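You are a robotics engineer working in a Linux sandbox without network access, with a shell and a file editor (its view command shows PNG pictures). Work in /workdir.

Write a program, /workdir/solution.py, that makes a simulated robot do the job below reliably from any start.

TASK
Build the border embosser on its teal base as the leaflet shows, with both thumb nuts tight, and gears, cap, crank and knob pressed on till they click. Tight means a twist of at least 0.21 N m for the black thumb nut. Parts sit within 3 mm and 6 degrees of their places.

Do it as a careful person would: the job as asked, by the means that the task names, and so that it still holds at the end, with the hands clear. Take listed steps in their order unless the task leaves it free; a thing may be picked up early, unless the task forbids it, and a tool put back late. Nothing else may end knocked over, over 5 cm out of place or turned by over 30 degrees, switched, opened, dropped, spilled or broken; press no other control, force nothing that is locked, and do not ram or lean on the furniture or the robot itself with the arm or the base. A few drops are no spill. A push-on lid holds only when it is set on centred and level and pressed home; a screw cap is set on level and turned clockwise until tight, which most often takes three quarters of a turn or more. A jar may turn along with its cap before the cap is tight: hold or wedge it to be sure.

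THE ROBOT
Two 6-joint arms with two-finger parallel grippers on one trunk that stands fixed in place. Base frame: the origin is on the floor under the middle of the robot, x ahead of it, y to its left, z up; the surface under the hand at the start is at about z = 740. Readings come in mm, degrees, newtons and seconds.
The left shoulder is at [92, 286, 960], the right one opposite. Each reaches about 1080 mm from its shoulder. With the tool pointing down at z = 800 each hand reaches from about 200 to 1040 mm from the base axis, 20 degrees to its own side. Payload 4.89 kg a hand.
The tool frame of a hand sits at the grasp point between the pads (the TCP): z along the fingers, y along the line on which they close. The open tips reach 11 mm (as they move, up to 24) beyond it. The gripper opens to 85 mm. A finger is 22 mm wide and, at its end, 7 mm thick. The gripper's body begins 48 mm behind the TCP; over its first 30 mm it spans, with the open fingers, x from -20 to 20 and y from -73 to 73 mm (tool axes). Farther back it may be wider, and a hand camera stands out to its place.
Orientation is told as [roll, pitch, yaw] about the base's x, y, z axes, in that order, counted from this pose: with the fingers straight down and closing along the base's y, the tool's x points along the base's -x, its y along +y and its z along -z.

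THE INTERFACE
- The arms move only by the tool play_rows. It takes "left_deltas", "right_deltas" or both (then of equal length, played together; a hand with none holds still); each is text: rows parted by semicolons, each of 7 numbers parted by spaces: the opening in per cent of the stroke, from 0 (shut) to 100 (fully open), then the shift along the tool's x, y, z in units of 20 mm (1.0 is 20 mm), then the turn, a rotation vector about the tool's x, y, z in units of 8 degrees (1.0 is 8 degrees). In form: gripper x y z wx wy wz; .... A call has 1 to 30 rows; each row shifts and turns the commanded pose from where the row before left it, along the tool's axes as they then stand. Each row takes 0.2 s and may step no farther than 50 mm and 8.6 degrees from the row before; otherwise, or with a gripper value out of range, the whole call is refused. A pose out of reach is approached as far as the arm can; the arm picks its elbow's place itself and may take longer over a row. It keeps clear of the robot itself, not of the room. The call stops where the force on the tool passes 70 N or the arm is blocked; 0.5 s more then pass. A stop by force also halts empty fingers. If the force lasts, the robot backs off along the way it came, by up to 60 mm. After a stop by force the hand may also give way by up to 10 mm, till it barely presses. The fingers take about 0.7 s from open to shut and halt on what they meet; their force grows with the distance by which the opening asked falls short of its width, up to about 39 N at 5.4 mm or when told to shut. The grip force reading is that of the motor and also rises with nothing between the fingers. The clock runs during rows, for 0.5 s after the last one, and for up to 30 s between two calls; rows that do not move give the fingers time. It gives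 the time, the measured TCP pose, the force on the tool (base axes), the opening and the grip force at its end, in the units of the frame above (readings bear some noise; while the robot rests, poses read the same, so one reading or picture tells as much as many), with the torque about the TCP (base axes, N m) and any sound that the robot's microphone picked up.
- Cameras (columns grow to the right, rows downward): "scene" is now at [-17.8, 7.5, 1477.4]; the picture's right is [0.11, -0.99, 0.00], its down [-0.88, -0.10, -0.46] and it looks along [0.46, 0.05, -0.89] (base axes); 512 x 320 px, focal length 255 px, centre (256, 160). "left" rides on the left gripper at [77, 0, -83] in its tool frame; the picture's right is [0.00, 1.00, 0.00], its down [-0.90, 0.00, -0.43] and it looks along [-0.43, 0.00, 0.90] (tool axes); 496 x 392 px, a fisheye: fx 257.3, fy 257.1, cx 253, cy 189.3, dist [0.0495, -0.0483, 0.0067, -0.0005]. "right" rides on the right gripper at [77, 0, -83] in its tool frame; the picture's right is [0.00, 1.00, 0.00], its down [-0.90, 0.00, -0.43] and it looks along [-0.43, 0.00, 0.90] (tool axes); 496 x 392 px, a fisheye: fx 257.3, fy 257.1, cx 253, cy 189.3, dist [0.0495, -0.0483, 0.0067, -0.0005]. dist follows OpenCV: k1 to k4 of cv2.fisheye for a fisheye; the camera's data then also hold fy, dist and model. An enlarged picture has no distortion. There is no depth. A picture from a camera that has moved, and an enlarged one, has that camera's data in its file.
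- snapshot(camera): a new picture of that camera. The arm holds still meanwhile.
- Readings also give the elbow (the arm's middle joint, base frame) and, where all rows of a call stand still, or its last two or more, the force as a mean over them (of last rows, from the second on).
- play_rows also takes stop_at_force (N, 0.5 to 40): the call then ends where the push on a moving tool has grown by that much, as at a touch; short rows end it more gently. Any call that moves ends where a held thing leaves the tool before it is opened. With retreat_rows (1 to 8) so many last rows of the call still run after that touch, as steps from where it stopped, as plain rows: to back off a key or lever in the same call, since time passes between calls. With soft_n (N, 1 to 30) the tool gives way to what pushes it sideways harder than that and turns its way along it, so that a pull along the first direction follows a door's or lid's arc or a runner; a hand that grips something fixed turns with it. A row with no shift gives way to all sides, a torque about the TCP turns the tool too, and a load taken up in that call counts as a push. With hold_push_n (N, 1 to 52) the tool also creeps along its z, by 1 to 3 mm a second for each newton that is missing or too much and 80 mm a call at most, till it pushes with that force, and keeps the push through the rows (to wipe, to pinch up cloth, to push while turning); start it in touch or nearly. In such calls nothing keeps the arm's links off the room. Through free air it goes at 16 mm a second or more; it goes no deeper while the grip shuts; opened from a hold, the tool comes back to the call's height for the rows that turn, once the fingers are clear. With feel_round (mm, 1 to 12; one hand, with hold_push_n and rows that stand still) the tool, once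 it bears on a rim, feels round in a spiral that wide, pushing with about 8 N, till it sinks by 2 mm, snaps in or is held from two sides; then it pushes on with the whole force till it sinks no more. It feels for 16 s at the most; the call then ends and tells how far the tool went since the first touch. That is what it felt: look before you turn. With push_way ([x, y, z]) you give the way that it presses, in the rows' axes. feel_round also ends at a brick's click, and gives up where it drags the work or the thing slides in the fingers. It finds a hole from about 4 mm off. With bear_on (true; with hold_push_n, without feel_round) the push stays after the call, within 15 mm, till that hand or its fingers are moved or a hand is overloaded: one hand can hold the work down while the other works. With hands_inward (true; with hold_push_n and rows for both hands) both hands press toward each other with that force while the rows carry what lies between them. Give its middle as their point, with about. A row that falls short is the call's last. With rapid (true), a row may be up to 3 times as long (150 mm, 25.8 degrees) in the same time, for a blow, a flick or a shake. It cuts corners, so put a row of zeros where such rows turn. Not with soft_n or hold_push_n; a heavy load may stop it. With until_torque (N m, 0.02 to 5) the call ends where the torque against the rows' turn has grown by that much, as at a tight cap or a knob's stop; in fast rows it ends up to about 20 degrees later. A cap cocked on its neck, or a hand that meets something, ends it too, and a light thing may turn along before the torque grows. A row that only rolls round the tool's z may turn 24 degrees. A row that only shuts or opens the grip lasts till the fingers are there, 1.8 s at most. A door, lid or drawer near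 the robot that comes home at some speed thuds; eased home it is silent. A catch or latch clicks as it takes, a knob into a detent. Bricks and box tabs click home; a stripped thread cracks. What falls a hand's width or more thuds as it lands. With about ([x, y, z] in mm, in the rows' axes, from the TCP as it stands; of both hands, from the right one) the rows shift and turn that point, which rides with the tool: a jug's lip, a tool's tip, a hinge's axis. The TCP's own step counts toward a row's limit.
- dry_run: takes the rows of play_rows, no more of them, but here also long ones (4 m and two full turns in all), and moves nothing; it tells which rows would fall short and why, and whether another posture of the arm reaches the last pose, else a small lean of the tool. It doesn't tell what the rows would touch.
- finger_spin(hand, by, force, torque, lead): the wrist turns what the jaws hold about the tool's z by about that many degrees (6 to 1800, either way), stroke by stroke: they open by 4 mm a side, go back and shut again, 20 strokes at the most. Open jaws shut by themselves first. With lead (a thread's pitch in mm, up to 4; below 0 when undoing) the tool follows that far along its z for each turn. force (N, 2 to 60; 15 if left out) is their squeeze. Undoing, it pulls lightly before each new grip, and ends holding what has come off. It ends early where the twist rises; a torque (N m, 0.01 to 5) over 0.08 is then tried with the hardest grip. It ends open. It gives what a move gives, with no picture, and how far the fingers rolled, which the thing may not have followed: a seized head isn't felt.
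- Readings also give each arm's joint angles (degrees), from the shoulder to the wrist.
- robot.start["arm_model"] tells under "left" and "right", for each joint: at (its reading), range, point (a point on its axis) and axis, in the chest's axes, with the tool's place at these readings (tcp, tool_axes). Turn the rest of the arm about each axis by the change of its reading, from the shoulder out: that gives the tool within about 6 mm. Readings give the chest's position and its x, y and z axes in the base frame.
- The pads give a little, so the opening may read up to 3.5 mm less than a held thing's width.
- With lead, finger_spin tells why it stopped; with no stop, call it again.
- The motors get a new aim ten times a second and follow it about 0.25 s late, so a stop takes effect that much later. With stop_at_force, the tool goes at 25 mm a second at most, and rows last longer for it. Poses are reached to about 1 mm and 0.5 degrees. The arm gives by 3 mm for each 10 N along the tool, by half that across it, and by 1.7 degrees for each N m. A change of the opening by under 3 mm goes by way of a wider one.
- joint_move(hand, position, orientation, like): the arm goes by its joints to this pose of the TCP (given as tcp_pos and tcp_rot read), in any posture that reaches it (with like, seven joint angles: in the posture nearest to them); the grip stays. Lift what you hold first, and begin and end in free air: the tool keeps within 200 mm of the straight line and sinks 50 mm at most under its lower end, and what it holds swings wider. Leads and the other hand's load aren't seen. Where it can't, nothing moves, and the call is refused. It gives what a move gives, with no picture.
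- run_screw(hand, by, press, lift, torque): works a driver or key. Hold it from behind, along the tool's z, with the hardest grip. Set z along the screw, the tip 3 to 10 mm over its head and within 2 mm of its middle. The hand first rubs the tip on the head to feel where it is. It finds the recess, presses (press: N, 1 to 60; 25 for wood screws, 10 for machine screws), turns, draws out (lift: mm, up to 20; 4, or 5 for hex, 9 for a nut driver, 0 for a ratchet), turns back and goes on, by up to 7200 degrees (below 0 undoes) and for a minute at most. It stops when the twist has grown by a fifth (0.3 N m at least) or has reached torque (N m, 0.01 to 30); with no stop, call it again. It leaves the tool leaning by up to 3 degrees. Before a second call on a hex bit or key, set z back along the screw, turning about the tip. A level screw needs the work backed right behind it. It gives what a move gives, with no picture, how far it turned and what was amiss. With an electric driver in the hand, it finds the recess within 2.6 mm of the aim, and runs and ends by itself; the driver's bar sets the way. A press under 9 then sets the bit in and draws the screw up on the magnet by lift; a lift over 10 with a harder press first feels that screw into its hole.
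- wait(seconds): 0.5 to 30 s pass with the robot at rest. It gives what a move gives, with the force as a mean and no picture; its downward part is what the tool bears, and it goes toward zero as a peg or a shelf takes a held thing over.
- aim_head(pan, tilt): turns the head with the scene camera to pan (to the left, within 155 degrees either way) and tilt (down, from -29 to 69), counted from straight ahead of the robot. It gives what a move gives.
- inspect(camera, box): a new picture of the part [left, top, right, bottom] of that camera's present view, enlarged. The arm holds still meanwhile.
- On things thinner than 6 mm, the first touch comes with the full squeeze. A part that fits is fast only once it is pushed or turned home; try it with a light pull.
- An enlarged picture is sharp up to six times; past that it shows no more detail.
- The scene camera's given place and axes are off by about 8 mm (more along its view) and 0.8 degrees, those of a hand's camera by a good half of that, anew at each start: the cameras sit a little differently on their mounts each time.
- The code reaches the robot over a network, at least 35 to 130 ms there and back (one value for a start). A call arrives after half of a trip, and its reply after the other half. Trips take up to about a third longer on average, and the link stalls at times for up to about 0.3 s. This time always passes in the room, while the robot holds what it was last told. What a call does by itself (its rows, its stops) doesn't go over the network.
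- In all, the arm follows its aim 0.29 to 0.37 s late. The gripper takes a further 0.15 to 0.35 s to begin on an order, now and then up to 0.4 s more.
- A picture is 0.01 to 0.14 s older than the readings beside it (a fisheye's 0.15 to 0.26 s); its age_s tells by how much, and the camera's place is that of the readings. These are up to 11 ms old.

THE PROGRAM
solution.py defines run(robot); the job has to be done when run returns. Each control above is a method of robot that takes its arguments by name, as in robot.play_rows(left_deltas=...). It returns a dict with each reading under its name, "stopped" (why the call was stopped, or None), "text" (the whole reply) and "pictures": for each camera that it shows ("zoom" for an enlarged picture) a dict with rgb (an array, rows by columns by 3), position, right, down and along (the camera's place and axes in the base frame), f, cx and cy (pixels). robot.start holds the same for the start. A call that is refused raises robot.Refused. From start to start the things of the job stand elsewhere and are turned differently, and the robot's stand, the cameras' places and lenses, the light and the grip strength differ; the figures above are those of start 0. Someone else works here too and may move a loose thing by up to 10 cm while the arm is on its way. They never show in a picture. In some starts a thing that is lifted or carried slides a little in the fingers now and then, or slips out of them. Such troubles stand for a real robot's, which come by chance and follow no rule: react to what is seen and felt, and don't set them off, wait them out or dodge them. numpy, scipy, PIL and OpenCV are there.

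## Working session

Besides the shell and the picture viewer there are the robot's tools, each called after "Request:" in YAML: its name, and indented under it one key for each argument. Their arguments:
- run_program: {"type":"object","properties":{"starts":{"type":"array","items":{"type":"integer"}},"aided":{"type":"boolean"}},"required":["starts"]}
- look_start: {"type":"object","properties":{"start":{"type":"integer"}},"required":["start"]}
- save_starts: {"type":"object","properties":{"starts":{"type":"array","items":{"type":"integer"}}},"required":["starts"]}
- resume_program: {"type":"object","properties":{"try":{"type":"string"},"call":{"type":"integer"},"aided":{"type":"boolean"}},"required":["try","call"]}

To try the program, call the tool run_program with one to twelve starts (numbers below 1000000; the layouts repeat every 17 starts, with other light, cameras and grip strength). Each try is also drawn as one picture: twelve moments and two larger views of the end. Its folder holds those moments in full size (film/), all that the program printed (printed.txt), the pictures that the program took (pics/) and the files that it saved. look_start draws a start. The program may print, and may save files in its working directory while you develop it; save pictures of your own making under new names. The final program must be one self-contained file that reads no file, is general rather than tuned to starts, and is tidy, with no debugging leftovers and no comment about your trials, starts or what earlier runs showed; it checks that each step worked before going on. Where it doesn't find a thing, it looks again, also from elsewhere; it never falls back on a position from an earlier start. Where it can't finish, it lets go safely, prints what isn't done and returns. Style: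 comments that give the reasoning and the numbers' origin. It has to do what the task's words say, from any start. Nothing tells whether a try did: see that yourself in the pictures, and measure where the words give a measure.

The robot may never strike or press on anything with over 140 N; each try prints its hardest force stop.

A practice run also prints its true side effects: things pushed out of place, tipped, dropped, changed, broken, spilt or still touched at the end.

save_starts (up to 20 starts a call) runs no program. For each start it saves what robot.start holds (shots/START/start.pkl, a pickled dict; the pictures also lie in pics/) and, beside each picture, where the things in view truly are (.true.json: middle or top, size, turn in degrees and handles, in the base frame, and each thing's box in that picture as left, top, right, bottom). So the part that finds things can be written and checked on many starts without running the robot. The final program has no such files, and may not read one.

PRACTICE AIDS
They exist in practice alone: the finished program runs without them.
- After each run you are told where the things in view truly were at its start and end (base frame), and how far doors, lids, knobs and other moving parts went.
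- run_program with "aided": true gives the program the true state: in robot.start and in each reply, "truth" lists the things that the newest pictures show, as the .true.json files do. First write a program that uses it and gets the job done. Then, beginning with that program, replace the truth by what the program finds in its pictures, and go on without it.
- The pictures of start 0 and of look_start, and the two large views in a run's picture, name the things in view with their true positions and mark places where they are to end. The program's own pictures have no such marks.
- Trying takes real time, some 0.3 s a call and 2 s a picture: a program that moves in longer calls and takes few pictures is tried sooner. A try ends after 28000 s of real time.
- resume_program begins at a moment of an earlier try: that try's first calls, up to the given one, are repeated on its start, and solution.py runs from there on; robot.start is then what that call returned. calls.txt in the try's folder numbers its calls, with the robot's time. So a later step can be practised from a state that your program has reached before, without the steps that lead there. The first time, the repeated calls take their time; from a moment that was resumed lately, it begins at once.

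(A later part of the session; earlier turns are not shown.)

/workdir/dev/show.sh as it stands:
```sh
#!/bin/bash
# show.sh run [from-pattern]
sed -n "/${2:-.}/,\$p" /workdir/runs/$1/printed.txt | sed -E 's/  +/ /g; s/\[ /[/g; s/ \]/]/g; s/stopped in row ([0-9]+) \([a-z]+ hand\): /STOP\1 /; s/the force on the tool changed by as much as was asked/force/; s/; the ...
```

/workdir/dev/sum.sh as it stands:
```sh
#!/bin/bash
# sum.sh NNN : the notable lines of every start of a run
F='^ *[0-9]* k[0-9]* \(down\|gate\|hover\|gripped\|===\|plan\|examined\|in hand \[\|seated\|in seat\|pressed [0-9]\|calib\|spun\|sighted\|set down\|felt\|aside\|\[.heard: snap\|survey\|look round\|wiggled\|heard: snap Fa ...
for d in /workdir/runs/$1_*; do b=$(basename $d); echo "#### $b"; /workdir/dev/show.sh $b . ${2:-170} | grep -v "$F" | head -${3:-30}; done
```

Request:
run_program:
  starts: [135,141,142,143,144,145,146,147]

```text
start 135: the program ran to its end; ended at 1916 s after 998 calls; force stops 0; side effects: none; picture: runs/031_start135/film.png
truly, at the start (base frame, mm): bronze bush middle [372.0, 248.0, 758.0], turned -5.0 degrees; bronze bush middle [468.0, -220.0, 758.0], turned -54.0 degrees; bronze bush middle [281.0, 184.0, 747.0], turned 116.0 degrees; bronze bush middle [304.0, -283.0, 758.0], turned 137.0 degrees; brass pattern roller middle [492.0, 257.0, 806.0], turned 97.0 degrees; black pressure roller middle [403.0, -172.0, 802.0], turned -34.0 degrees; white strip guide middle [349.0, 197.0, 775.0], turned -134.0 degrees; spacer tube middle [400.0, 118.0, 777.0], turned 68.0 degrees; white strip guide middle [330.0, -172.0, 775.0], turned 162.0 degrees; spacer tube middle [381.0, -277.0, 777.0], turned -78.0 degrees; teal bridge plate middle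 [347.0, -20.0, 764.0], turned -90.0 degrees; black thumb nut middle [455.0, 328.0, 749.0], turned -2.0 degrees; black thumb nut middle [262.0, 74.0, 749.0], turned -43.0 degrees; orange gear middle [255.0, 13.0, 748.0], turned 127.0 degrees; yellow gear middle [362.0, 290.0, 759.0], turned -93.0 degrees; black spindle cap middle [545.0, 117.0, 757.0], turned -127.0 degrees
truly, at the end (base frame, mm): bronze bush middle [477.0, -5.0, 765.0], turned 34.0 degrees; bronze bush middle [477.0, -4.0, 827.0], turned 6.0 degrees; bronze bush middle [477.0, -37.0, 765.0], turned 27.0 degrees; brass pattern roller middle [477.0, -4.0, 814.0], turned 67.0 degrees; black pressure roller middle [477.0, -37.0, 810.0], turned 23.0 degrees; white strip guide middle [510.0, -20.0, 782.0], turned -90.0 degrees; spacer tube middle [477.0, -91.0, 793.0], turned 38.0 degrees; white strip guide middle [444.0, -20.0, 782.0], turned -90.0 degrees; spacer tube middle [477.0, 50.0, 793.0], turned -3.0 degrees; teal bridge plate middle [477.0, -21.0, 824.0], turned -90.0 degrees; black thumb nut middle [477.0, 50.0, 838.0], turned -171.0 degrees; black thumb nut middle [477.0, -90.0, 838.0], turned -113.0 degrees; orange gear middle [477.0, -4.0, 844.0], turned 127.0 degrees; yellow gear middle [477.0, -37.0, 844.0], turned 178.0 degrees; black spindle cap middle [477.0, -37.0, 858.0], turned -142.0 degrees; silver crank middle [477.0, -29.0, 872.0], turned -90.0 degrees

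start 141: the program ran to its end; ended at 1910 s after 1016 calls; force stops 0; side effects: none; picture: runs/031_start141/film.png
truly, at the start (base frame, mm): bronze bush middle [193.0, -52.0, 747.0], turned 119.0 degrees; bronze bush middle [513.0, -62.0, 747.0], turned 131.0 degrees; bronze bush middle [193.0, 141.0, 747.0], turned -175.0 degrees; bronze bush middle [440.0, -181.0, 758.0], turned 12.0 degrees; brass pattern roller middle [379.0, 326.0, 795.0], turned -84.0 degrees; black pressure roller middle [407.0, -299.0, 766.0], turned -22.0 degrees; white strip guide middle [430.0, 237.0, 775.0], turned -112.0 degrees; spacer tube middle [474.0, 335.0, 749.0], turned 7.0 degrees; white strip guide middle [513.0, -182.0, 764.0], turned 85.0 degrees; spacer tube middle [248.0, 53.0, 777.0], turned 12.0 degrees; teal bridge plate middle [297.0, -20.0, 764.0], turned -90.0 degrees; black thumb nut middle [482.0, 153.0, 760.0], turned 169.0 degrees; black thumb nut middle [210.0, -282.0, 749.0], turned -127.0 degrees; orange gear middle [388.0, -194.0, 759.0], turned -151.0 degrees; yellow gear middle [396.0, 119.0, 759.0], turned -159.0 degrees; black spindle cap middle [483.0, 220.0, 757.0], turned -105.0 degrees
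truly, at the end (base frame, mm): bronze bush middle [426.0, -4.0, 827.0], turned 91.0 degrees; bronze bush middle [427.0, -36.0, 827.0], turned 95.0 degrees; bronze bush middle [427.0, -36.0, 765.0], turned 91.0 degrees; bronze bush middle [427.0, -4.0, 765.0], turned -16.0 degrees; brass pattern roller middle [427.0, -4.0, 814.0], turned -129.0 degrees; black pressure roller middle [427.0, -36.0, 810.0], turned 167.0 degrees; white strip guide middle [393.0, -20.0, 782.0], turned -90.0 degrees; spacer tube middle [426.0, -90.0, 793.0], turned -36.0 degrees; white strip guide middle [460.0, -21.0, 782.0], turned 90.0 degrees; spacer tube middle [427.0, 50.0, 793.0], turned 27.0 degrees; teal bridge plate middle [426.0, -20.0, 824.0], turned -90.0 degrees; black thumb nut middle [427.0, 50.0, 838.0], turned 142.0 degrees; black thumb nut middle [427.0, -90.0, 838.0], turned -162.0 degrees; orange gear middle [427.0, -4.0, 844.0], turned -125.0 degrees; yellow gear middle [427.0, -36.0, 844.0], turned 159.0 degrees; black spindle cap middle [427.0, -36.0, 858.0], turned -77.0 degrees

start 142: the program ran to its end; ended at 1558 s after 802 calls; force stops 0; side effects: none; picture: runs/031_start142/film.png
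truly, at the start (base frame, mm): bronze bush middle [285.0, 23.0, 748.0], turned -162.0 degrees; bronze bush middle [305.0, -255.0, 758.0], turned 57.0 degrees; bronze bush middle [367.0, 131.0, 758.0], turned 46.0 degrees; bronze bush middle [470.0, -187.0, 758.0], turned 18.0 degrees; brass pattern roller middle [558.0, -61.0, 795.0], turned 82.0 degrees; black pressure roller middle [523.0, -453.0, 755.0], turned -178.0 degrees; white strip guide middle [404.0, 217.0, 775.0], turned 6.0 degrees; spacer tube middle [562.0, 42.0, 766.0], turned -12.0 degrees; white strip guide middle [530.0, -194.0, 775.0], turned 39.0 degrees; spacer tube middle [247.0, -343.0, 766.0], turned -86.0 degrees; teal bridge plate middle [347.0, -70.0, 764.0], turned -90.0 degrees; black thumb nut middle [464.0, -262.0, 760.0], turned 103.0 degrees; black thumb nut middle [577.0, -316.0, 749.0], turned -143.0 degrees; orange gear middle [380.0, -396.0, 756.0], turned 20.0 degrees; yellow gear middle [479.0, 116.0, 759.0], turned 131.0 degrees; black spindle cap middle [293.0, 183.0, 757.0], turned 178.0 degrees
truly, at the end (base frame, mm): bronze bush middle [477.0, -86.0, 827.0], turned 150.0 degrees; bronze bush middle [477.0, -86.0, 765.0], turned 146.0 degrees; bronze bush middle [477.0, -54.0, 765.0], turned 24.0 degrees; bronze bush middle [477.0, -54.0, 827.0], turned -37.0 degrees; brass pattern roller middle [477.0, -54.0, 814.0], turned 82.0 degrees; black pressure roller middle [477.0, -85.0, 810.0], turned -50.0 degrees; white strip guide middle [444.0, -70.0, 782.0], turned -90.0 degrees; spacer tube middle [477.0, 0.0, 793.0], turned -27.0 degrees; white strip guide middle [510.0, -70.0, 782.0], turned 90.0 degrees; spacer tube middle [478.0, -140.0, 793.0], turned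 -10.0 degrees; teal bridge plate middle [477.0, -69.0, 824.0], turned -90.0 degrees; black thumb nut middle [477.0, -140.0, 838.0], turned 56.0 degrees; black thumb nut middle [477.0, 0.0, 838.0], turned -165.0 degrees; orange gear middle [477.0, -54.0, 844.0], turned 158.0 degrees; yellow gear middle [477.0, -85.0, 844.0], turned 35.0 degrees; black spindle cap middle [477.0, -85.0, 858.0], turned 178.0 degrees

start 143: the program ran to its end; ended at 1760 s after 842 calls; force stops 0; side effects: none; picture: runs/031_start143/film.png
truly, at the start (base frame, mm): bronze bush middle [251.0, 36.0, 747.0], turned 105.0 degrees; bronze bush middle [273.0, 118.0, 747.0], turned -24.0 degrees; bronze bush middle [561.0, 296.0, 748.0], turned -26.0 degrees; bronze bush middle [406.0, -324.0, 747.0], turned -175.0 degrees; brass pattern roller middle [496.0, 154.0, 806.0], turned 143.0 degrees; black pressure roller middle [251.0, -193.0, 791.0], turned 113.0 degrees; white strip guide middle [413.0, 380.0, 764.0], turned 123.0 degrees; spacer tube middle [379.0, 324.0, 777.0], turned 76.0 degrees; white strip guide middle [253.0, 2.0, 746.0], turned -102.0 degrees; spacer tube middle [550.0, -134.0, 777.0], turned -36.0 degrees; teal bridge plate middle [347.0, 30.0, 764.0], turned -90.0 degrees; black thumb nut middle [274.0, 219.0, 754.0], turned 88.0 degrees; black thumb nut middle [562.0, 79.0, 751.0], turned -56.0 degrees; orange gear middle [253.0, -99.0, 748.0], turned -145.0 degrees; yellow gear middle [335.0, 387.0, 748.0], turned -85.0 degrees; black spindle cap middle [455.0, 265.0, 757.0], turned 172.0 degrees
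truly, at the end (base frame, mm): bronze bush middle [477.0, 15.0, 827.0], turned -38.0 degrees; brass pattern roller middle [477.0, 46.0, 814.0], turned 126.0 degrees; black pressure roller middle [477.0, 15.0, 810.0], turned -174.0 degrees; white strip guide middle [510.0, 30.0, 782.0], turned 90.0 degrees; spacer tube middle [476.0, 100.0, 793.0], turned 17.0 degrees; white strip guide middle [444.0, 31.0, 782.0], turned 90.0 degrees; spacer tube middle [476.0, -40.0, 793.0], turned -5.0 degrees; teal bridge plate middle [477.0, 31.0, 824.0], turned -90.0 degrees; black thumb nut middle [476.0, -39.0, 838.0], turned -101.0 degrees; black thumb nut middle [477.0, 101.0, 838.0], turned -109.0 degrees; orange gear middle [477.0, 46.0, 844.0], turned -142.0 degrees; yellow gear middle [477.0, 15.0, 844.0], turned -68.0 degrees; black spindle cap middle [477.0, 15.0, 858.0], turned 141.0 degrees; silver crank middle [476.0, 22.0, 872.0], turned -91.0 degrees; red crank knob middle [476.0, -5.0, 894.0], turned 41.0 degrees

start 144: the program ran to its end; ended at 1591 s after 818 calls; force stops 0; side effects: none; picture: runs/031_start144/film.png
truly, at the start (base frame, mm): bronze bush middle [616.0, 174.0, 747.0], turned 34.0 degrees; bronze bush middle [551.0, -256.0, 747.0], turned 4.0 degrees; bronze bush middle [568.0, 430.0, 747.0], turned -111.0 degrees; bronze bush middle [446.0, -167.0, 758.0], turned 89.0 degrees; brass pattern roller middle [427.0, 250.0, 806.0], turned -7.0 degrees; black pressure roller middle [612.0, -34.0, 791.0], turned -154.0 degrees; white strip guide middle [353.0, 195.0, 775.0], turned -100.0 degrees; spacer tube middle [483.0, 258.0, 777.0], turned -100.0 degrees; white strip guide middle [509.0, -312.0, 746.0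], turned -157.0 degrees; spacer tube middle [474.0, -274.0, 749.0], turned 166.0 degrees; teal bridge plate middle [397.0, 80.0, 764.0], turned -90.0 degrees; black thumb nut middle [318.0, 376.0, 749.0], turned -70.0 degrees; black thumb nut middle [323.0, -200.0, 749.0], turned -47.0 degrees; orange gear middle [332.0, 132.0, 755.0], turned -14.0 degrees; yellow gear middle [508.0, 207.0, 759.0], turned -96.0 degrees; black spindle cap middle [516.0, 397.0, 757.0], turned 162.0 degrees
truly, at the end (base frame, mm): bronze bush middle [526.0, 96.0, 827.0], turned 16.0 degrees; bronze bush middle [526.0, 64.0, 827.0], turned -42.0 degrees; bronze bush middle [526.0, 64.0, 766.0], turned 99.0 degrees; bronze bush middle [526.0, 96.0, 765.0], turned 130.0 degrees; brass pattern roller middle [526.0, 96.0, 814.0], turned -22.0 degrees; black pressure roller middle [526.0, 64.0, 810.0], turned -79.0 degrees; white strip guide middle [559.0, 80.0, 782.0], turned -90.0 degrees; spacer tube middle [527.0, 150.0, 793.0], turned -146.0 degrees; white strip guide middle [494.0, 80.0, 782.0], turned -90.0 degrees; spacer tube middle [526.0, 10.0, 793.0], turned -172.0 degrees; teal bridge plate middle [526.0, 80.0, 824.0], turned -90.0 degrees; black thumb nut middle [526.0, 10.0, 838.0], turned -109.0 degrees; black thumb nut middle [526.0, 150.0, 838.0], turned -52.0 degrees; orange gear middle [526.0, 96.0, 844.0], turned -58.0 degrees; yellow gear middle [526.0, 64.0, 844.0], turned -134.0 degrees; black spindle cap middle [525.0, 64.0, 858.0], turned 117.0 degrees

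start 145: the program ran to its end; ended at 2015 s after 1240 calls; force stops 0; side effects: none; picture: runs/031_start145/film.png
truly, at the start (base frame, mm): bronze bush middle [297.0, -167.0, 747.0], turned 30.0 degrees; bronze bush middle [590.0, -290.0, 758.0], turned 176.0 degrees; bronze bush middle [350.0, -6.0, 758.0], turned 6.0 degrees; bronze bush middle [467.0, -221.0, 758.0], turned 146.0 degrees; brass pattern roller middle [328.0, 258.0, 795.0], turned 66.0 degrees; black pressure roller middle [614.0, 59.0, 791.0], turned 80.0 degrees; white strip guide middle [430.0, 188.0, 775.0], turned 94.0 degrees; spacer tube middle [627.0, 151.0, 758.0], turned -141.0 degrees; white strip guide middle [435.0, -301.0, 775.0], turned -42.0 degrees; spacer tube middle [631.0, -260.0, 749.0], turned 88.0 degrees; teal bridge plate middle [397.0, -20.0, 764.0], turned -90.0 degrees; black thumb nut middle [321.0, 182.0, 749.0], turned 12.0 degrees; black thumb nut middle [511.0, 133.0, 760.0], turned -121.0 degrees; orange gear middle [317.0, 48.0, 748.0], turned -125.0 degrees; yellow gear middle [538.0, 351.0, 748.0], turned -106.0 degrees; black spindle cap middle [444.0, 276.0, 757.0], turned 100.0 degrees
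truly, at the end (base frame, mm): bronze bush middle [527.0, -4.0, 765.0], turned 44.0 degrees; bronze bush middle [590.0, -290.0, 758.0], turned 176.0 degrees; bronze bush middle [350.0, -6.0, 758.0], turned 6.0 degrees; bronze bush middle [527.0, -36.0, 765.0], turned -139.0 degrees; brass pattern roller middle [526.0, -4.0, 814.0], turned 37.0 degrees; black pressure roller middle [648.0, 56.0, 781.0], turned 76.0 degrees; white strip guide middle [494.0, -19.0, 782.0], turned 90.0 degrees; spacer tube middle [627.0, 151.0, 758.0], turned -140.0 degrees; white strip guide middle [560.0, -19.0, 782.0], turned -90.0 degrees; spacer tube middle [631.0, -260.0, 749.0], turned 88.0 degrees; teal bridge plate middle [397.0, -20.0, 764.0], turned -90.0 degrees; black thumb nut middle [321.0, 182.0, 749.0], turned 12.0 degrees; black thumb nut middle [511.0, 133.0, 760.0], turned -121.0 degrees; orange gear middle [317.0, 48.0, 748.0], turned -125.0 degrees; yellow gear middle [538.0, 351.0, 748.0], turned -106.0 degrees; black spindle cap middle [444.0, 276.0, 757.0], turned 100.0 degrees

start 146: the program ran to its end; ended at 24 s after 24 calls; force stops 0; side effects: none; picture: runs/031_start146/film.png
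truly, at the start (base frame, mm): bronze bush middle [578.0, 353.0, 747.0], turned -115.0 degrees; bronze bush middle [546.0, 50.0, 747.0], turned -2.0 degrees; bronze bush middle [545.0, 277.0, 747.0], turned -106.0 degrees; bronze bush middle [583.0, -242.0, 748.0], turned -144.0 degrees; brass pattern roller middle [673.0, 210.0, 806.0], turned -141.0 degrees; black pressure roller middle [667.0, -161.0, 802.0], turned -60.0 degrees; white strip guide middle [809.0, 197.0, 775.0], turned 179.0 degrees; spacer tube middle [565.0, 321.0, 749.0], turned 80.0 degrees; white strip guide middle [808.0, -310.0, 764.0], turned -127.0 degrees; spacer tube middle [565.0, -93.0, 749.0], turned 85.0 degrees; teal bridge plate middle [647.0, 30.0, 764.0], turned -90.0 degrees; black thumb nut middle [573.0, -4.0, 749.0], turned -48.0 degrees; black thumb nut middle [869.0, -112.0, 754.0], turned -90.0 degrees; orange gear middle [703.0, -268.0, 759.0], turned -6.0 degrees; yellow gear middle [747.0, 337.0, 759.0], turned 72.0 degrees; black spindle cap middle [679.0, 424.0, 746.0], turned 54.0 degrees
truly, at the end (base frame, mm): bronze bush middle [578.0, 353.0, 747.0], turned -115.0 degrees; bronze bush middle [546.0, 50.0, 747.0], turned -2.0 degrees; bronze bush middle [545.0, 277.0, 747.0], turned -106.0 degrees; bronze bush middle [583.0, -242.0, 748.0], turned -144.0 degrees; brass pattern roller middle [673.0, 210.0, 806.0], turned -141.0 degrees; black pressure roller middle [667.0, -161.0, 802.0], turned -60.0 degrees; white strip guide middle [809.0, 197.0, 775.0], turned 179.0 degrees; spacer tube middle [565.0, 321.0, 749.0], turned 80.0 degrees; white strip guide middle [808.0, -310.0, 764.0], turned -127.0 degrees; spacer tube middle [565.0, -93.0, 749.0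], turned 85.0 degrees; teal bridge plate middle [647.0, 30.0, 764.0], turned -90.0 degrees; black thumb nut middle [573.0, -4.0, 749.0], turned -48.0 degrees; black thumb nut middle [869.0, -112.0, 754.0], turned -90.0 degrees; orange gear middle [703.0, -268.0, 759.0], turned -6.0 degrees; yellow gear middle [747.0, 337.0, 759.0], turned 72.0 degrees; black spindle cap middle [679.0, 424.0, 746.0], turned 54.0 degrees

start 147: the program ran to its end; ended at 1913 s after 978 calls; force stops 0; side effects: none; picture: runs/031_start147/film.png
truly, at the start (base frame, mm): bronze bush middle [426.0, 48.0, 758.0], turned -59.0 degrees; bronze bush middle [511.0, -201.0, 749.0], turned -78.0 degrees; bronze bush middle [450.0, 92.0, 758.0], turned -104.0 degrees; bronze bush middle [348.0, -289.0, 758.0], turned 109.0 degrees; brass pattern roller middle [285.0, 245.0, 806.0], turned -136.0 degrees; black pressure roller middle [334.0, -401.0, 791.0], turned -132.0 degrees; white strip guide middle [316.0, 99.0, 775.0], turned 42.0 degrees; spacer tube middle [233.0, -64.0, 766.0], turned 24.0 degrees; white strip guide middle [200.0, -297.0, 764.0], turned -47.0 degrees; spacer tube middle [206.0, -146.0, 749.0], turned 95.0 degrees; teal bridge plate middle [297.0, -70.0, 764.0], turned -90.0 degrees; black thumb nut middle [360.0, 272.0, 749.0], turned -103.0 degrees; black thumb nut middle [400.0, -242.0, 760.0], turned -54.0 degrees; orange gear middle [427.0, -364.0, 759.0], turned -146.0 degrees; yellow gear middle [236.0, 101.0, 756.0], turned 178.0 degrees; black spindle cap middle [203.0, -107.0, 746.0], turned 106.0 degrees
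truly, at the end (base frame, mm): bronze bush middle [427.0, -53.0, 827.0], turned -21.0 degrees; bronze bush middle [427.0, -86.0, 827.0], turned -25.0 degrees; bronze bush middle [427.0, -53.0, 765.0], turned -73.0 degrees; bronze bush middle [427.0, -86.0, 765.0], turned -162.0 degrees; brass pattern roller middle [427.0, -53.0, 814.0], turned -166.0 degrees; black pressure roller middle [427.0, -85.0, 810.0], turned -26.0 degrees; white strip guide middle [460.0, -69.0, 782.0], turned 91.0 degrees; spacer tube middle [426.0, 0.0, 793.0], turned 24.0 degrees; white strip guide middle [394.0, -70.0, 782.0], turned 90.0 degrees; spacer tube middle [427.0, -140.0, 793.0], turned 61.0 degrees; teal bridge plate middle [427.0, -69.0, 824.0], turned -90.0 degrees; black thumb nut middle [427.0, -140.0, 838.0], turned 80.0 degrees; black thumb nut middle [426.0, 0.0, 838.0], turned -80.0 degrees; orange gear middle [427.0, -53.0, 844.0], turned -100.0 degrees; yellow gear middle [427.0, -85.0, 844.0], turned -65.0 degrees; black spindle cap middle [427.0, -85.0, 858.0], turned 159.0 degrees
```

```bash
cd /workdir && cat runs/031_start146/printed.txt | cut -c1-200 | head -30; cat runs/031_start146/calls.txt | tr '\n' ';'; ls runs/031_start146/pics
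```

```text
survey: the teal base is not in sight
survey: the teal base is not in sight
survey: the teal base is not in sight
Stopped: the kit could not be surveyed.
   22 k0 Traceback (most recent call last):
  File "solution.py", line 2776, in run
    step()
    ~~~~^^
  File "solution.py", line 2756, in work
    self.get_bearings()
    ~~~~~~~~~~~~~~~~~^^
  File "solution.py", line 2102, in get_bearings
    raise Trouble("the kit could not be surveyed")
<run_path>.Trouble: the kit could not be surveyed

Stopped: the left hand did not get there: it has no clear way.
   29 k0 Traceback (most recent call last):
  File "solution.py", line 2776, in run
    step()
    ~~~~^^
  File "solution.py", line 2847, in final_look
    _leave(self)
    ~~~~~~^^^^^^
  File "solution.py", line 2768, in leave
    park(arm, self.bodies())
    ~~~~^^^^^^^^^^^^^^^^^^^^
  File "solution.py", line 1506, in park
    travel(arm, arm.home, bodies, rest=0)
    ~~~~~~^^^^^^^^^^^^^^^^^^^^^^^^^^^^^^^
  File "solution.py", line 1499, in travel
1 1.5 s aim_head;2 1.6 s snapshot;3 3.4 s aim_head;4 3.5 s snapshot;5 5.6 s aim_head;6 5.7 s snapshot;7 7.4 s aim_head;8 7.5 s snapshot;9 9.7 s aim_head;10 9.8 s snapshot;11 11.6 s aim_head;12 11.7 s snapshot;13 13.8 s aim_head;14 13.8 s snapshot;15 15.6 s aim_head;16 15.7 s snapshot;17 17.7 s aim_head;18 17.8 s snapshot;19 19.6 s aim_head;20 19.7 s snapshot;21 21.8 s aim_head;22 21.8 s snapshot;23 23.6 s aim_head;24 23.7 s snapshot;000_left.json
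000_left.png
000_right.json
000_right.png
000_scene.json
000_scene.png
002_scene.json
002_scene.png
004_scene.json
004_scene.png
006_scene.json
006_scene.png
008_scene.json
008_scene.png
010_scene.json
010_scene.png
012_scene.json
012_scene.png
014_scene.json
014_scene.png
016_scene.json
016_scene.png
018_scene.json
018_scene.png
020_scene.json
020_scene.png
022_scene.json
022_scene.png
024_scene.json
024_scene.png
```

```bash
cd /workdir && dev/show.sh 031_start145 'step 5' 190 | grep -v 'marks\|base \[\|in seat\|fallen' | head -70; for s in 135 141 142 143 144 147; do dev/sum.sh 031 150 30 | sed -n "/#### 031_start$s/,/embosser is built/p" | grep -v 'marks\|base \[\|fallen\|FINAL\|crank off'; done
```

```text
 859 k30 === step 5 black roller after call 259
 878 k31 examined black roller [87.08 79.07 50.99] 0 [('black roller', array([0.19, 0.19, -0.02]), 0, 0.88, 0.97)]
 881 k31 plan left True 7.7 0 69.5 5 0.89
 887 k31 hover [0.05 0.11 0.03] 0.93
 891 k32 gripped 7.7 7.4 41.8 [-0.18 -0.17 0.07] [-0.4 -0.1 1.2]
 895 k32 in hand [-0.34 0.48 -0.13] -0.24 0.89 0.88 7.4
 STOP 280 play_rows {} STOP8 the held thing left the tool (rebased)
 898 k33 heard: thud False
black roller: the left hand did not get there: STOP8 the held thing left the tool (rebased)
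 898 k33 look round [52. 43.8 271.29]
 1200 k43 examined black roller [98.45 78.26 14.72] 114 []
 1219 k44 examined black roller [98.45 78.26 14.72] 114 []
 1219 k44 look round [98.45 78.26 14.72]
 1477 k51 examined black roller [97.9 78.27 13.26] 111 []
 1496 k52 examined black roller [97.9 78.27 13.26] 111 []
 1496 k52 look round [97.9 78.27 13.26]
 1524 k54 examined black roller [95.75 78.12 17.84] 102 []
 1542 k55 examined black roller [95.75 78.12 17.84] 102 []
 1542 k55 look round [95.75 78.12 17.84]
 1571 k57 examined black roller [96.16 78.29 15.71] 104 []
 1588 k58 examined black roller [96.16 78.29 15.71] 104 []
 1588 k58 look round [96.16 78.29 15.71]
 1670 k61 examined black roller [99.45 78.35 15.65] 111 []
 1686 k62 examined black roller [99.45 78.35 15.65] 111 []
 1686 k62 look round [99.45 78.35 15.65]
 1714 k64 examined black roller [96.08 78.27 16.87] 102 []
 1729 k65 examined black roller [96.08 78.27 16.87] 102 []
 1729 k65 look round [96.08 78.27 16.87]
 1757 k67 examined black roller [95.98 78.09 17.54] 102 []
 1773 k68 examined black roller [95.98 78.09 17.54] 102 []
 1773 k68 look round [95.98 78.09 17.54]
 1802 k70 examined black roller [96.33 78.23 15.68] 102 []
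 1820 k71 examined black roller [96.33 78.23 15.68] 102 []
 1820 k71 look round [96.33 78.23 15.68]
black roller: no black roller is to be seen
 2127 k78 look round [-3.64 -179.99 275.19]
 2426 k88 examined black roller [98.61 78.08 14.41] 113 []
 2440 k89 examined black roller [98.61 78.08 14.41] 113 []
 2440 k89 look round [98.61 78.08 14.41]
 2468 k91 examined black roller [95.91 78.13 17.64] 102 []
 2487 k92 examined black roller [95.91 78.13 17.64] 102 []
 2487 k92 look round [95.91 78.13 17.64]
black roller: no black roller is to be seen
Stopped: the black roller could not be put in.
 2728 k99 Traceback (most recent call last):
 File "solution.py", line 2776, in run
 step()
 ~~~~^^
 File "solution.py", line 2761, in work
 self.see_through(seat)
 ~~~~~~~~~~~~~~~~^^^^^^
 File "solution.py", line 2753, in see_through
 raise Trouble(f"the {seat.name} could not be put in")
<run_path>.Trouble: the black roller could not be put in
Not done: black roller, left spacer, right spacer, bridge, left bush in the bridge, right bush in the bridge, left thumb nut, right thumb nut, orange gear, yellow gear, cap, crank, knob.
#### 031_start135
 STOP 115 play_rows {} STOP13 the held thing left the tool (rebased)
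left bush in the base: the right hand did not get there: STOP13 the held thing left the tool (rebased)
 STOP 217 play_rows {} STOP8 the held thing left the tool (rebased)
right bush in the base: the left hand did not get there: STOP8 the held thing left the tool (rebased)
right bush in the base: the left hand did not get there: it fell short
 STOP 675 play_rows {} STOP15 the held thing left the tool (rebased)
left thumb nut: the left hand did not get there: STOP15 the held thing left the tool (rebased)
 2805 k126 in hand SLID [-0.99 -0.18 1.91] -3.84 0.78 0.98 25.3
 2851 k130 in hand SLID [-0.67 -0.21 2.28] 4.01 0.86 0.97 66.7
The embosser is built.
#### 031_start141
 STOP 780 play_rows {} STOP4 the held thing left the tool (rebased)
crank: the crank has left the grip
 2713 k116 in hand SLID [-1.98 0.33 -4.] -38.21 0.66 0.98 66.4
 STOP 831 play_rows {} STOP6 the held thing left the tool (rebased)
crank: the left hand did not get there: STOP6 the held thing left the tool (rebased)
 2889 k130 in hand SLID [1.37 0.91 0.74] 7.17 0.68 0.95 67.2
The embosser is built.
#### 031_start142
The embosser is built.
#### 031_start143
The embosser is built.
#### 031_start144
The embosser is built.
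#### 031_start147
 595 k11 in hand hidden
cap: the fingers missed the cap
The embosser is built.
```

```bash
cd /workdir && wc -l src/*.py && cat src/20_view.py && ls runs/031_start146/pics | head -20
```

```text
    97 src/00_head.py
   202 src/10_shapes.py
   102 src/15_kinds.py
   203 src/20_view.py
   447 src/30_fit.py
   332 src/40_arm.py
   281 src/50_moves.py
   305 src/60_grasps.py
    64 src/65_seats.py
   365 src/70_bench.py
   384 src/80_job.py
  2782 total
# ---------------------------------------------------------------------------------------------
# Pictures
# ---------------------------------------------------------------------------------------------

def given_axes(picture):
    u, _, vt = np.linalg.svd(np.array([picture[k] for k in ("right", "down", "along")], float).T)
    return u @ vt


# The ranges of log(red / green), log(green / blue) and log(brightness) that each material shows
# in light and shade, once the wooden board is scaled to WOOD. Steel mirrors what is round it.
# "Lit" is for faces that look up: white is then brighter than steel or the table, and bronze
# and brass may mirror the lamp and turn as pale as the wood.
WOOD = np.array([196, 167, 125])
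COLOURS = {"bronze": ((0.3, 0.33, 3.0), (0.6, 0.75, 5.2)),
           "lit bronze": ((0.14, 0.28, 3.0), (0.6, 0.75, 5.6)),
           "orange": ((0.42, 0.45, 3.3), (0.7, 0.95, 5.2)),
           "yellow": ((0.08, 0.5, 3.3), (0.25, 1.4, 5.4)),
           "brass": ((0.12, 0.5, 3.8), (0.36, 1.2, 5.4)),
           "lit brass": ((0.06, 0.28, 3.8), (0.36, 1.2, 5.6)),
           "red": ((0.55, -0.05, 3.3), (1.4, 0.3, 5.2)),
           "black": ((-0.05, -0.05, 2.0), (0.1, 0.12, 4.45)),
           "white": ((0.0, 0.03, 4.6), (0.1, 0.18, 5.8)),
           "lit white": ((0.0, 0.03, 5.18), (0.1, 0.18, 5.8)),
           "steel": ((-0.08, -0.03, 3.8), (0.2, 0.36, 5.8)),
           "teal": ((-0.7, 0.05, 3.5), (-0.25, 0.17, 5.3)),
           "wood": ((0.11, 0.2, 4.3), (0.2, 0.36, 5.5))}


def within(points, area, margin=0):
    x, y = points[..., 0], points[..., 1]
    return ((x > area[0] + margin) & (x < area[1] - margin)
            & (y > area[2] + margin) & (y < area[3] - margin))


def ground(points):
    """The height of the table, the board or the base under each point."""
    return np.where(within(points, BASE), BASE_TOP, np.where(within(points, BOARD), BOARD_TOP, 0))


class View:
    """A picture without distortion, with its camera's pose."""

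    def __init__(self, picture, pose, gain=1.0, blockers=()):
        self.rgb = np.ascontiguousarray(picture["rgb"])
        self.pose, self.f, self.gain = pose, picture["f"], gain
        self.centre = np.array([picture["cx"], picture["cy"]], float)
        self.size = np.array(self.rgb.shape[1::-1])
        self.blockers = list(blockers)
        self.tone = cv2.GaussianBlur((self.rgb * gain).astype(np.float32), (0, 0), 0.7)
        self.evidence = {}

    @property
    def eye(self):
        return self.pose.t

    def project(self, points):
        q = self.pose.local(points)
        return q[..., :2] / np.maximum(q[..., 2:], 1e-3) * self.f + self.centre

    def rays(self, pixels):
        flat = (np.asarray(pixels, float) - self.centre) / self.f
        return np.concatenate([flat, np.ones_like(flat[..., :1])], -1) @ self.pose.R.T

    def on_level(self, pixels, z):
        rays = self.rays(pixels)
        return self.eye + rays * (z - self.eye[2]) / np.minimum(rays[..., 2:], -1e-6)

    def inside(self, pixels, margin=2):
        return ((pixels >= margin) & (pixels <= self.size - 1 - margin)).all(-1)

    def pixel_size(self, point):
        return self.pose.local(point)[2] / self.f

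    def sample(self, image, pixels):
        pixels = pixels.astype(np.float32)
        return cv2.remap(image, pixels[..., 0], pixels[..., 1], cv2.INTER_LINEAR)

    def grid(self, step=1):
        return np.stack(np.meshgrid(*(np.arange(0, n, step) for n in self.size)), -1)

    @cached_property
    def hues(self):
        """Each second pixel's colour, in the terms of COLOURS."""
        r, g, b = np.moveaxis(np.log(self.tone[::2, ::2] + 10), -1, 0)
        # An overexposed channel is taken to be at least as bright as it would be on white.
        g = np.where(self.rgb[::2, ::2, 1] > 250, np.maximum(g, b + 0.08), g)
        r = np.where(self.rgb[::2, ::2, 0] > 250, np.maximum(r, g + 0.04), r)
        glaring = self.rgb[::2, ::2].min(-1) > 250
        return np.stack([r - g, g - b, (r + g + b) / 3 + 0.25 * glaring], -1)

    def fits(self, lo, hi, softness=(0.04, 0.05, 0.12)):
        """How well each second pixel fits a range of colours, from 0 to 1."""
        return np.exp(-0.5 * (((self.hues - np.clip(self.hues, lo, hi)) / softness) ** 2).sum(-1))

    @cached_property
    def over_table(self):
        """Which of every second pixel show the table or what is on it, not the leaflet."""
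        spots = self.on_level(self.grid(2), 0)
        return within(spots, TABLE, 2) & ~LEAFLET.hides(
            self.eye, spots.reshape(-1, 3), -4).reshape(spots.shape[:2])

    @cached_property
    def bare(self):
        """How well each second pixel fits what would be seen there without the loose parts."""
        on_base, on_board = (self.on_level(self.grid(2), z) for z in (BASE_TOP, BOARD_TOP))
        bare = [self.fits(*COLOURS["teal"]) * within(on_base, BASE, -12),
                self.fits(*COLOURS["wood"]) * within(on_board, BOARD, -8), ~self.over_table]
        table = self.over_table & ~within(on_board, BOARD, 1)
        if table.sum() > 300:
            # The table has whatever colour most of it shows here, or is darker in the shade.
            usual = np.median(self.hues[table], 0)
            bare.append(table * self.fits(usual - (0.015, 0.02, 1.2), usual + (0.015, 0.02, 0.2),
                                          (0.02, 0.02, 0.12)))
        return np.maximum.reduce(bare)

    @cached_property
    def board_rim(self):
        """The pixels of the board's edge and of the shadow beside it, which any long shape fits."""
        rim = np.zeros(self.size[::-1], np.uint8)
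        for grow, z, value in ((7, 0, 1), (-1.2, BOARD_TOP, 0)):
            edges = BOARD + grow * np.array([-1, 1, -1, 1])
            outline = outline_samples(rectangle(*edges, z), 5)[0]
            outline = outline[self.pose.local(outline)[:, 2] > 20]
            if len(outline):
                cv2.fillPoly(rim, [np.rint(self.project(outline)).astype(np.int32)], value)
        return rim > 0

    def speaks_for(self, colour):
        """Each second pixel's evidence, from -1 to 1, that a part of this material is there."""
        if colour not in self.evidence:
            fits = self.fits(*COLOURS[colour])
            self.evidence[colour] = (fits * (2 - self.bare) - 1.05).astype(np.float32)
        return self.evidence[colour]

    @cached_property
    def creases(self):
        """Where the picture has an edge, and the direction of its normal (0 to 180)."""
        slopes = np.stack([cv2.Sobel(self.tone, -1, *way) for way in ((1, 0), (0, 1))], -1)
        slopes *= 220 / (self.tone[..., None] + 30)
        strongest = (slopes ** 2).sum(-1).argmax(-1)[..., None, None]
        dx, dy = np.moveaxis(np.take_along_axis(slopes, strongest, 2)[:, :, 0], -1, 0)
        # On this scale grain, the wood's figure and soft shadows stay under 35.
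        thin = cv2.Canny(dx.astype(np.int16), dy.astype(np.int16), 35, 65, L2gradient=True) > 0
        return thin, (np.degrees(np.arctan2(dy, dx)) % 180).astype(np.uint8)

    @cached_property
    def edge_distance(self):
        """For eight directions, how far the nearest edge that runs that way is (quarter px)."""
        thin, angle = self.creases
        masks = [~(thin & (abs(wrap(angle - 22.5 * k, 180)) < 24)) for k in range(8)]
        return np.array([np.minimum(4 * cv2.distanceTransform(m.astype(np.uint8), cv2.DIST_L2, 3),
                                    255) for m in masks]).astype(np.uint8)

    def normals(self, points, tangents):
        along = unit(self.project(points + 0.01 * tangents) - self.project(points))
        return np.stack([along[:, 1], -along[:, 0]], 1)

    def find_edges(self, points, tangents, reach):
        """Looks across each expected edge, reach pixels to either side, for the real one.
        Gives where it is, its normal and its contrast (0 where there is none)."""
        pixels, normals = self.project(points), self.normals(points, tangents)
        steps = np.arange(-np.ceil(reach) - 1.5, np.ceil(reach) + 1.6, 0.5)
        tones = self.sample(self.tone, pixels[:, None] + normals[:, None] * steps[:, None])
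        change, steps = tones[:, 2:] - tones[:, :-2], steps[1:-1]
        slope = np.linalg.norm(change, axis=2)
        before, here, after = slope[:, :-2], slope[:, 1:-1], slope[:, 2:]
        # Contrast counts in per cent of the tone, so that black parts have their due weight.
        contrast = 100 * np.linalg.norm(change[:, 1:-1] / (tones[:, 2:-2] + 30), axis=2)
        peaks = np.where((here >= before) & (here > after), contrast, 0)
        best = (peaks / (peaks + 6) * np.exp(-0.5 * (steps[1:-1] / reach) ** 2)).argmax(1)
        a, b, c, contrast = (m[np.arange(len(best)), best] for m in (before, here, after, peaks))
        offset = steps[best + 1] + 0.25 * np.clip((a - c) / np.minimum(a - 2 * b + c, -1e-6), -1, 1)
        return (pixels + normals * offset[:, None], normals,
                contrast * self.inside(pixels, reach + 3))


def find_base(view, around, span, cell, yaws):
    """Where the teal base and the bridge in front of it lie on the wooden board: the best match
    of their plan with the picture laid flat. Gives the kit's pose and the match (0 to 1)."""
    steps = np.arange(-span, span + 1, cell)
    flat = around + steps[:, None, None] * X + steps[None, :, None] * Y
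    rgb = view.sample(view.rgb, view.project(flat)).astype(np.float32) + 1
    # Green against red is +0.35 on the teal, -0.15 on wood, about 0 on the table and on paper.
    teal = np.clip(np.log(rgb[..., 1] / rgb[..., 0]), -0.15, 0.3)
    steps = np.arange(-165, 166, cell)
    cells = steps[:, None, None] * X + steps[None, :, None] * Y
    best = (-1, None)
    for yaw in yaws:
        x, y, _ = np.moveaxis(cells @ turn(yaw * Z) + 45 * -X, -1, 0)
        plan = ((x > BASE[0]) & (x < BASE[1]) & (abs(y) < BASE[3])
                | (abs(x - BRIDGE_START.t[0]) < 19) & (abs(y) < 86))
        near = (x > -165) & (x < 68) & (abs(y) < 115)
        pattern = np.where(near, plan - plan[near].mean(), 0).astype(np.float32)
        match = cv2.filter2D(teal, -1, pattern, borderType=cv2.BORDER_CONSTANT)
        match /= 0.45 * pattern[plan].sum()
        at = np.unravel_index(match.argmax(), match.shape)
        if match[at] > best[0]:
            R = turn(yaw * Z)
            best = (match[at], Pose(R, flat[at] + R @ (45 * X) - BASE_TOP * Z))
    return best[1], best[0]


000_left.json
000_left.png
000_right.json
000_right.png
000_scene.json
000_scene.png
002_scene.json
002_scene.png
004_scene.json
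004_scene.png
006_scene.json
006_scene.png
008_scene.json
008_scene.png
010_scene.json
010_scene.png
012_scene.json
012_scene.png
014_scene.json
014_scene.png
```

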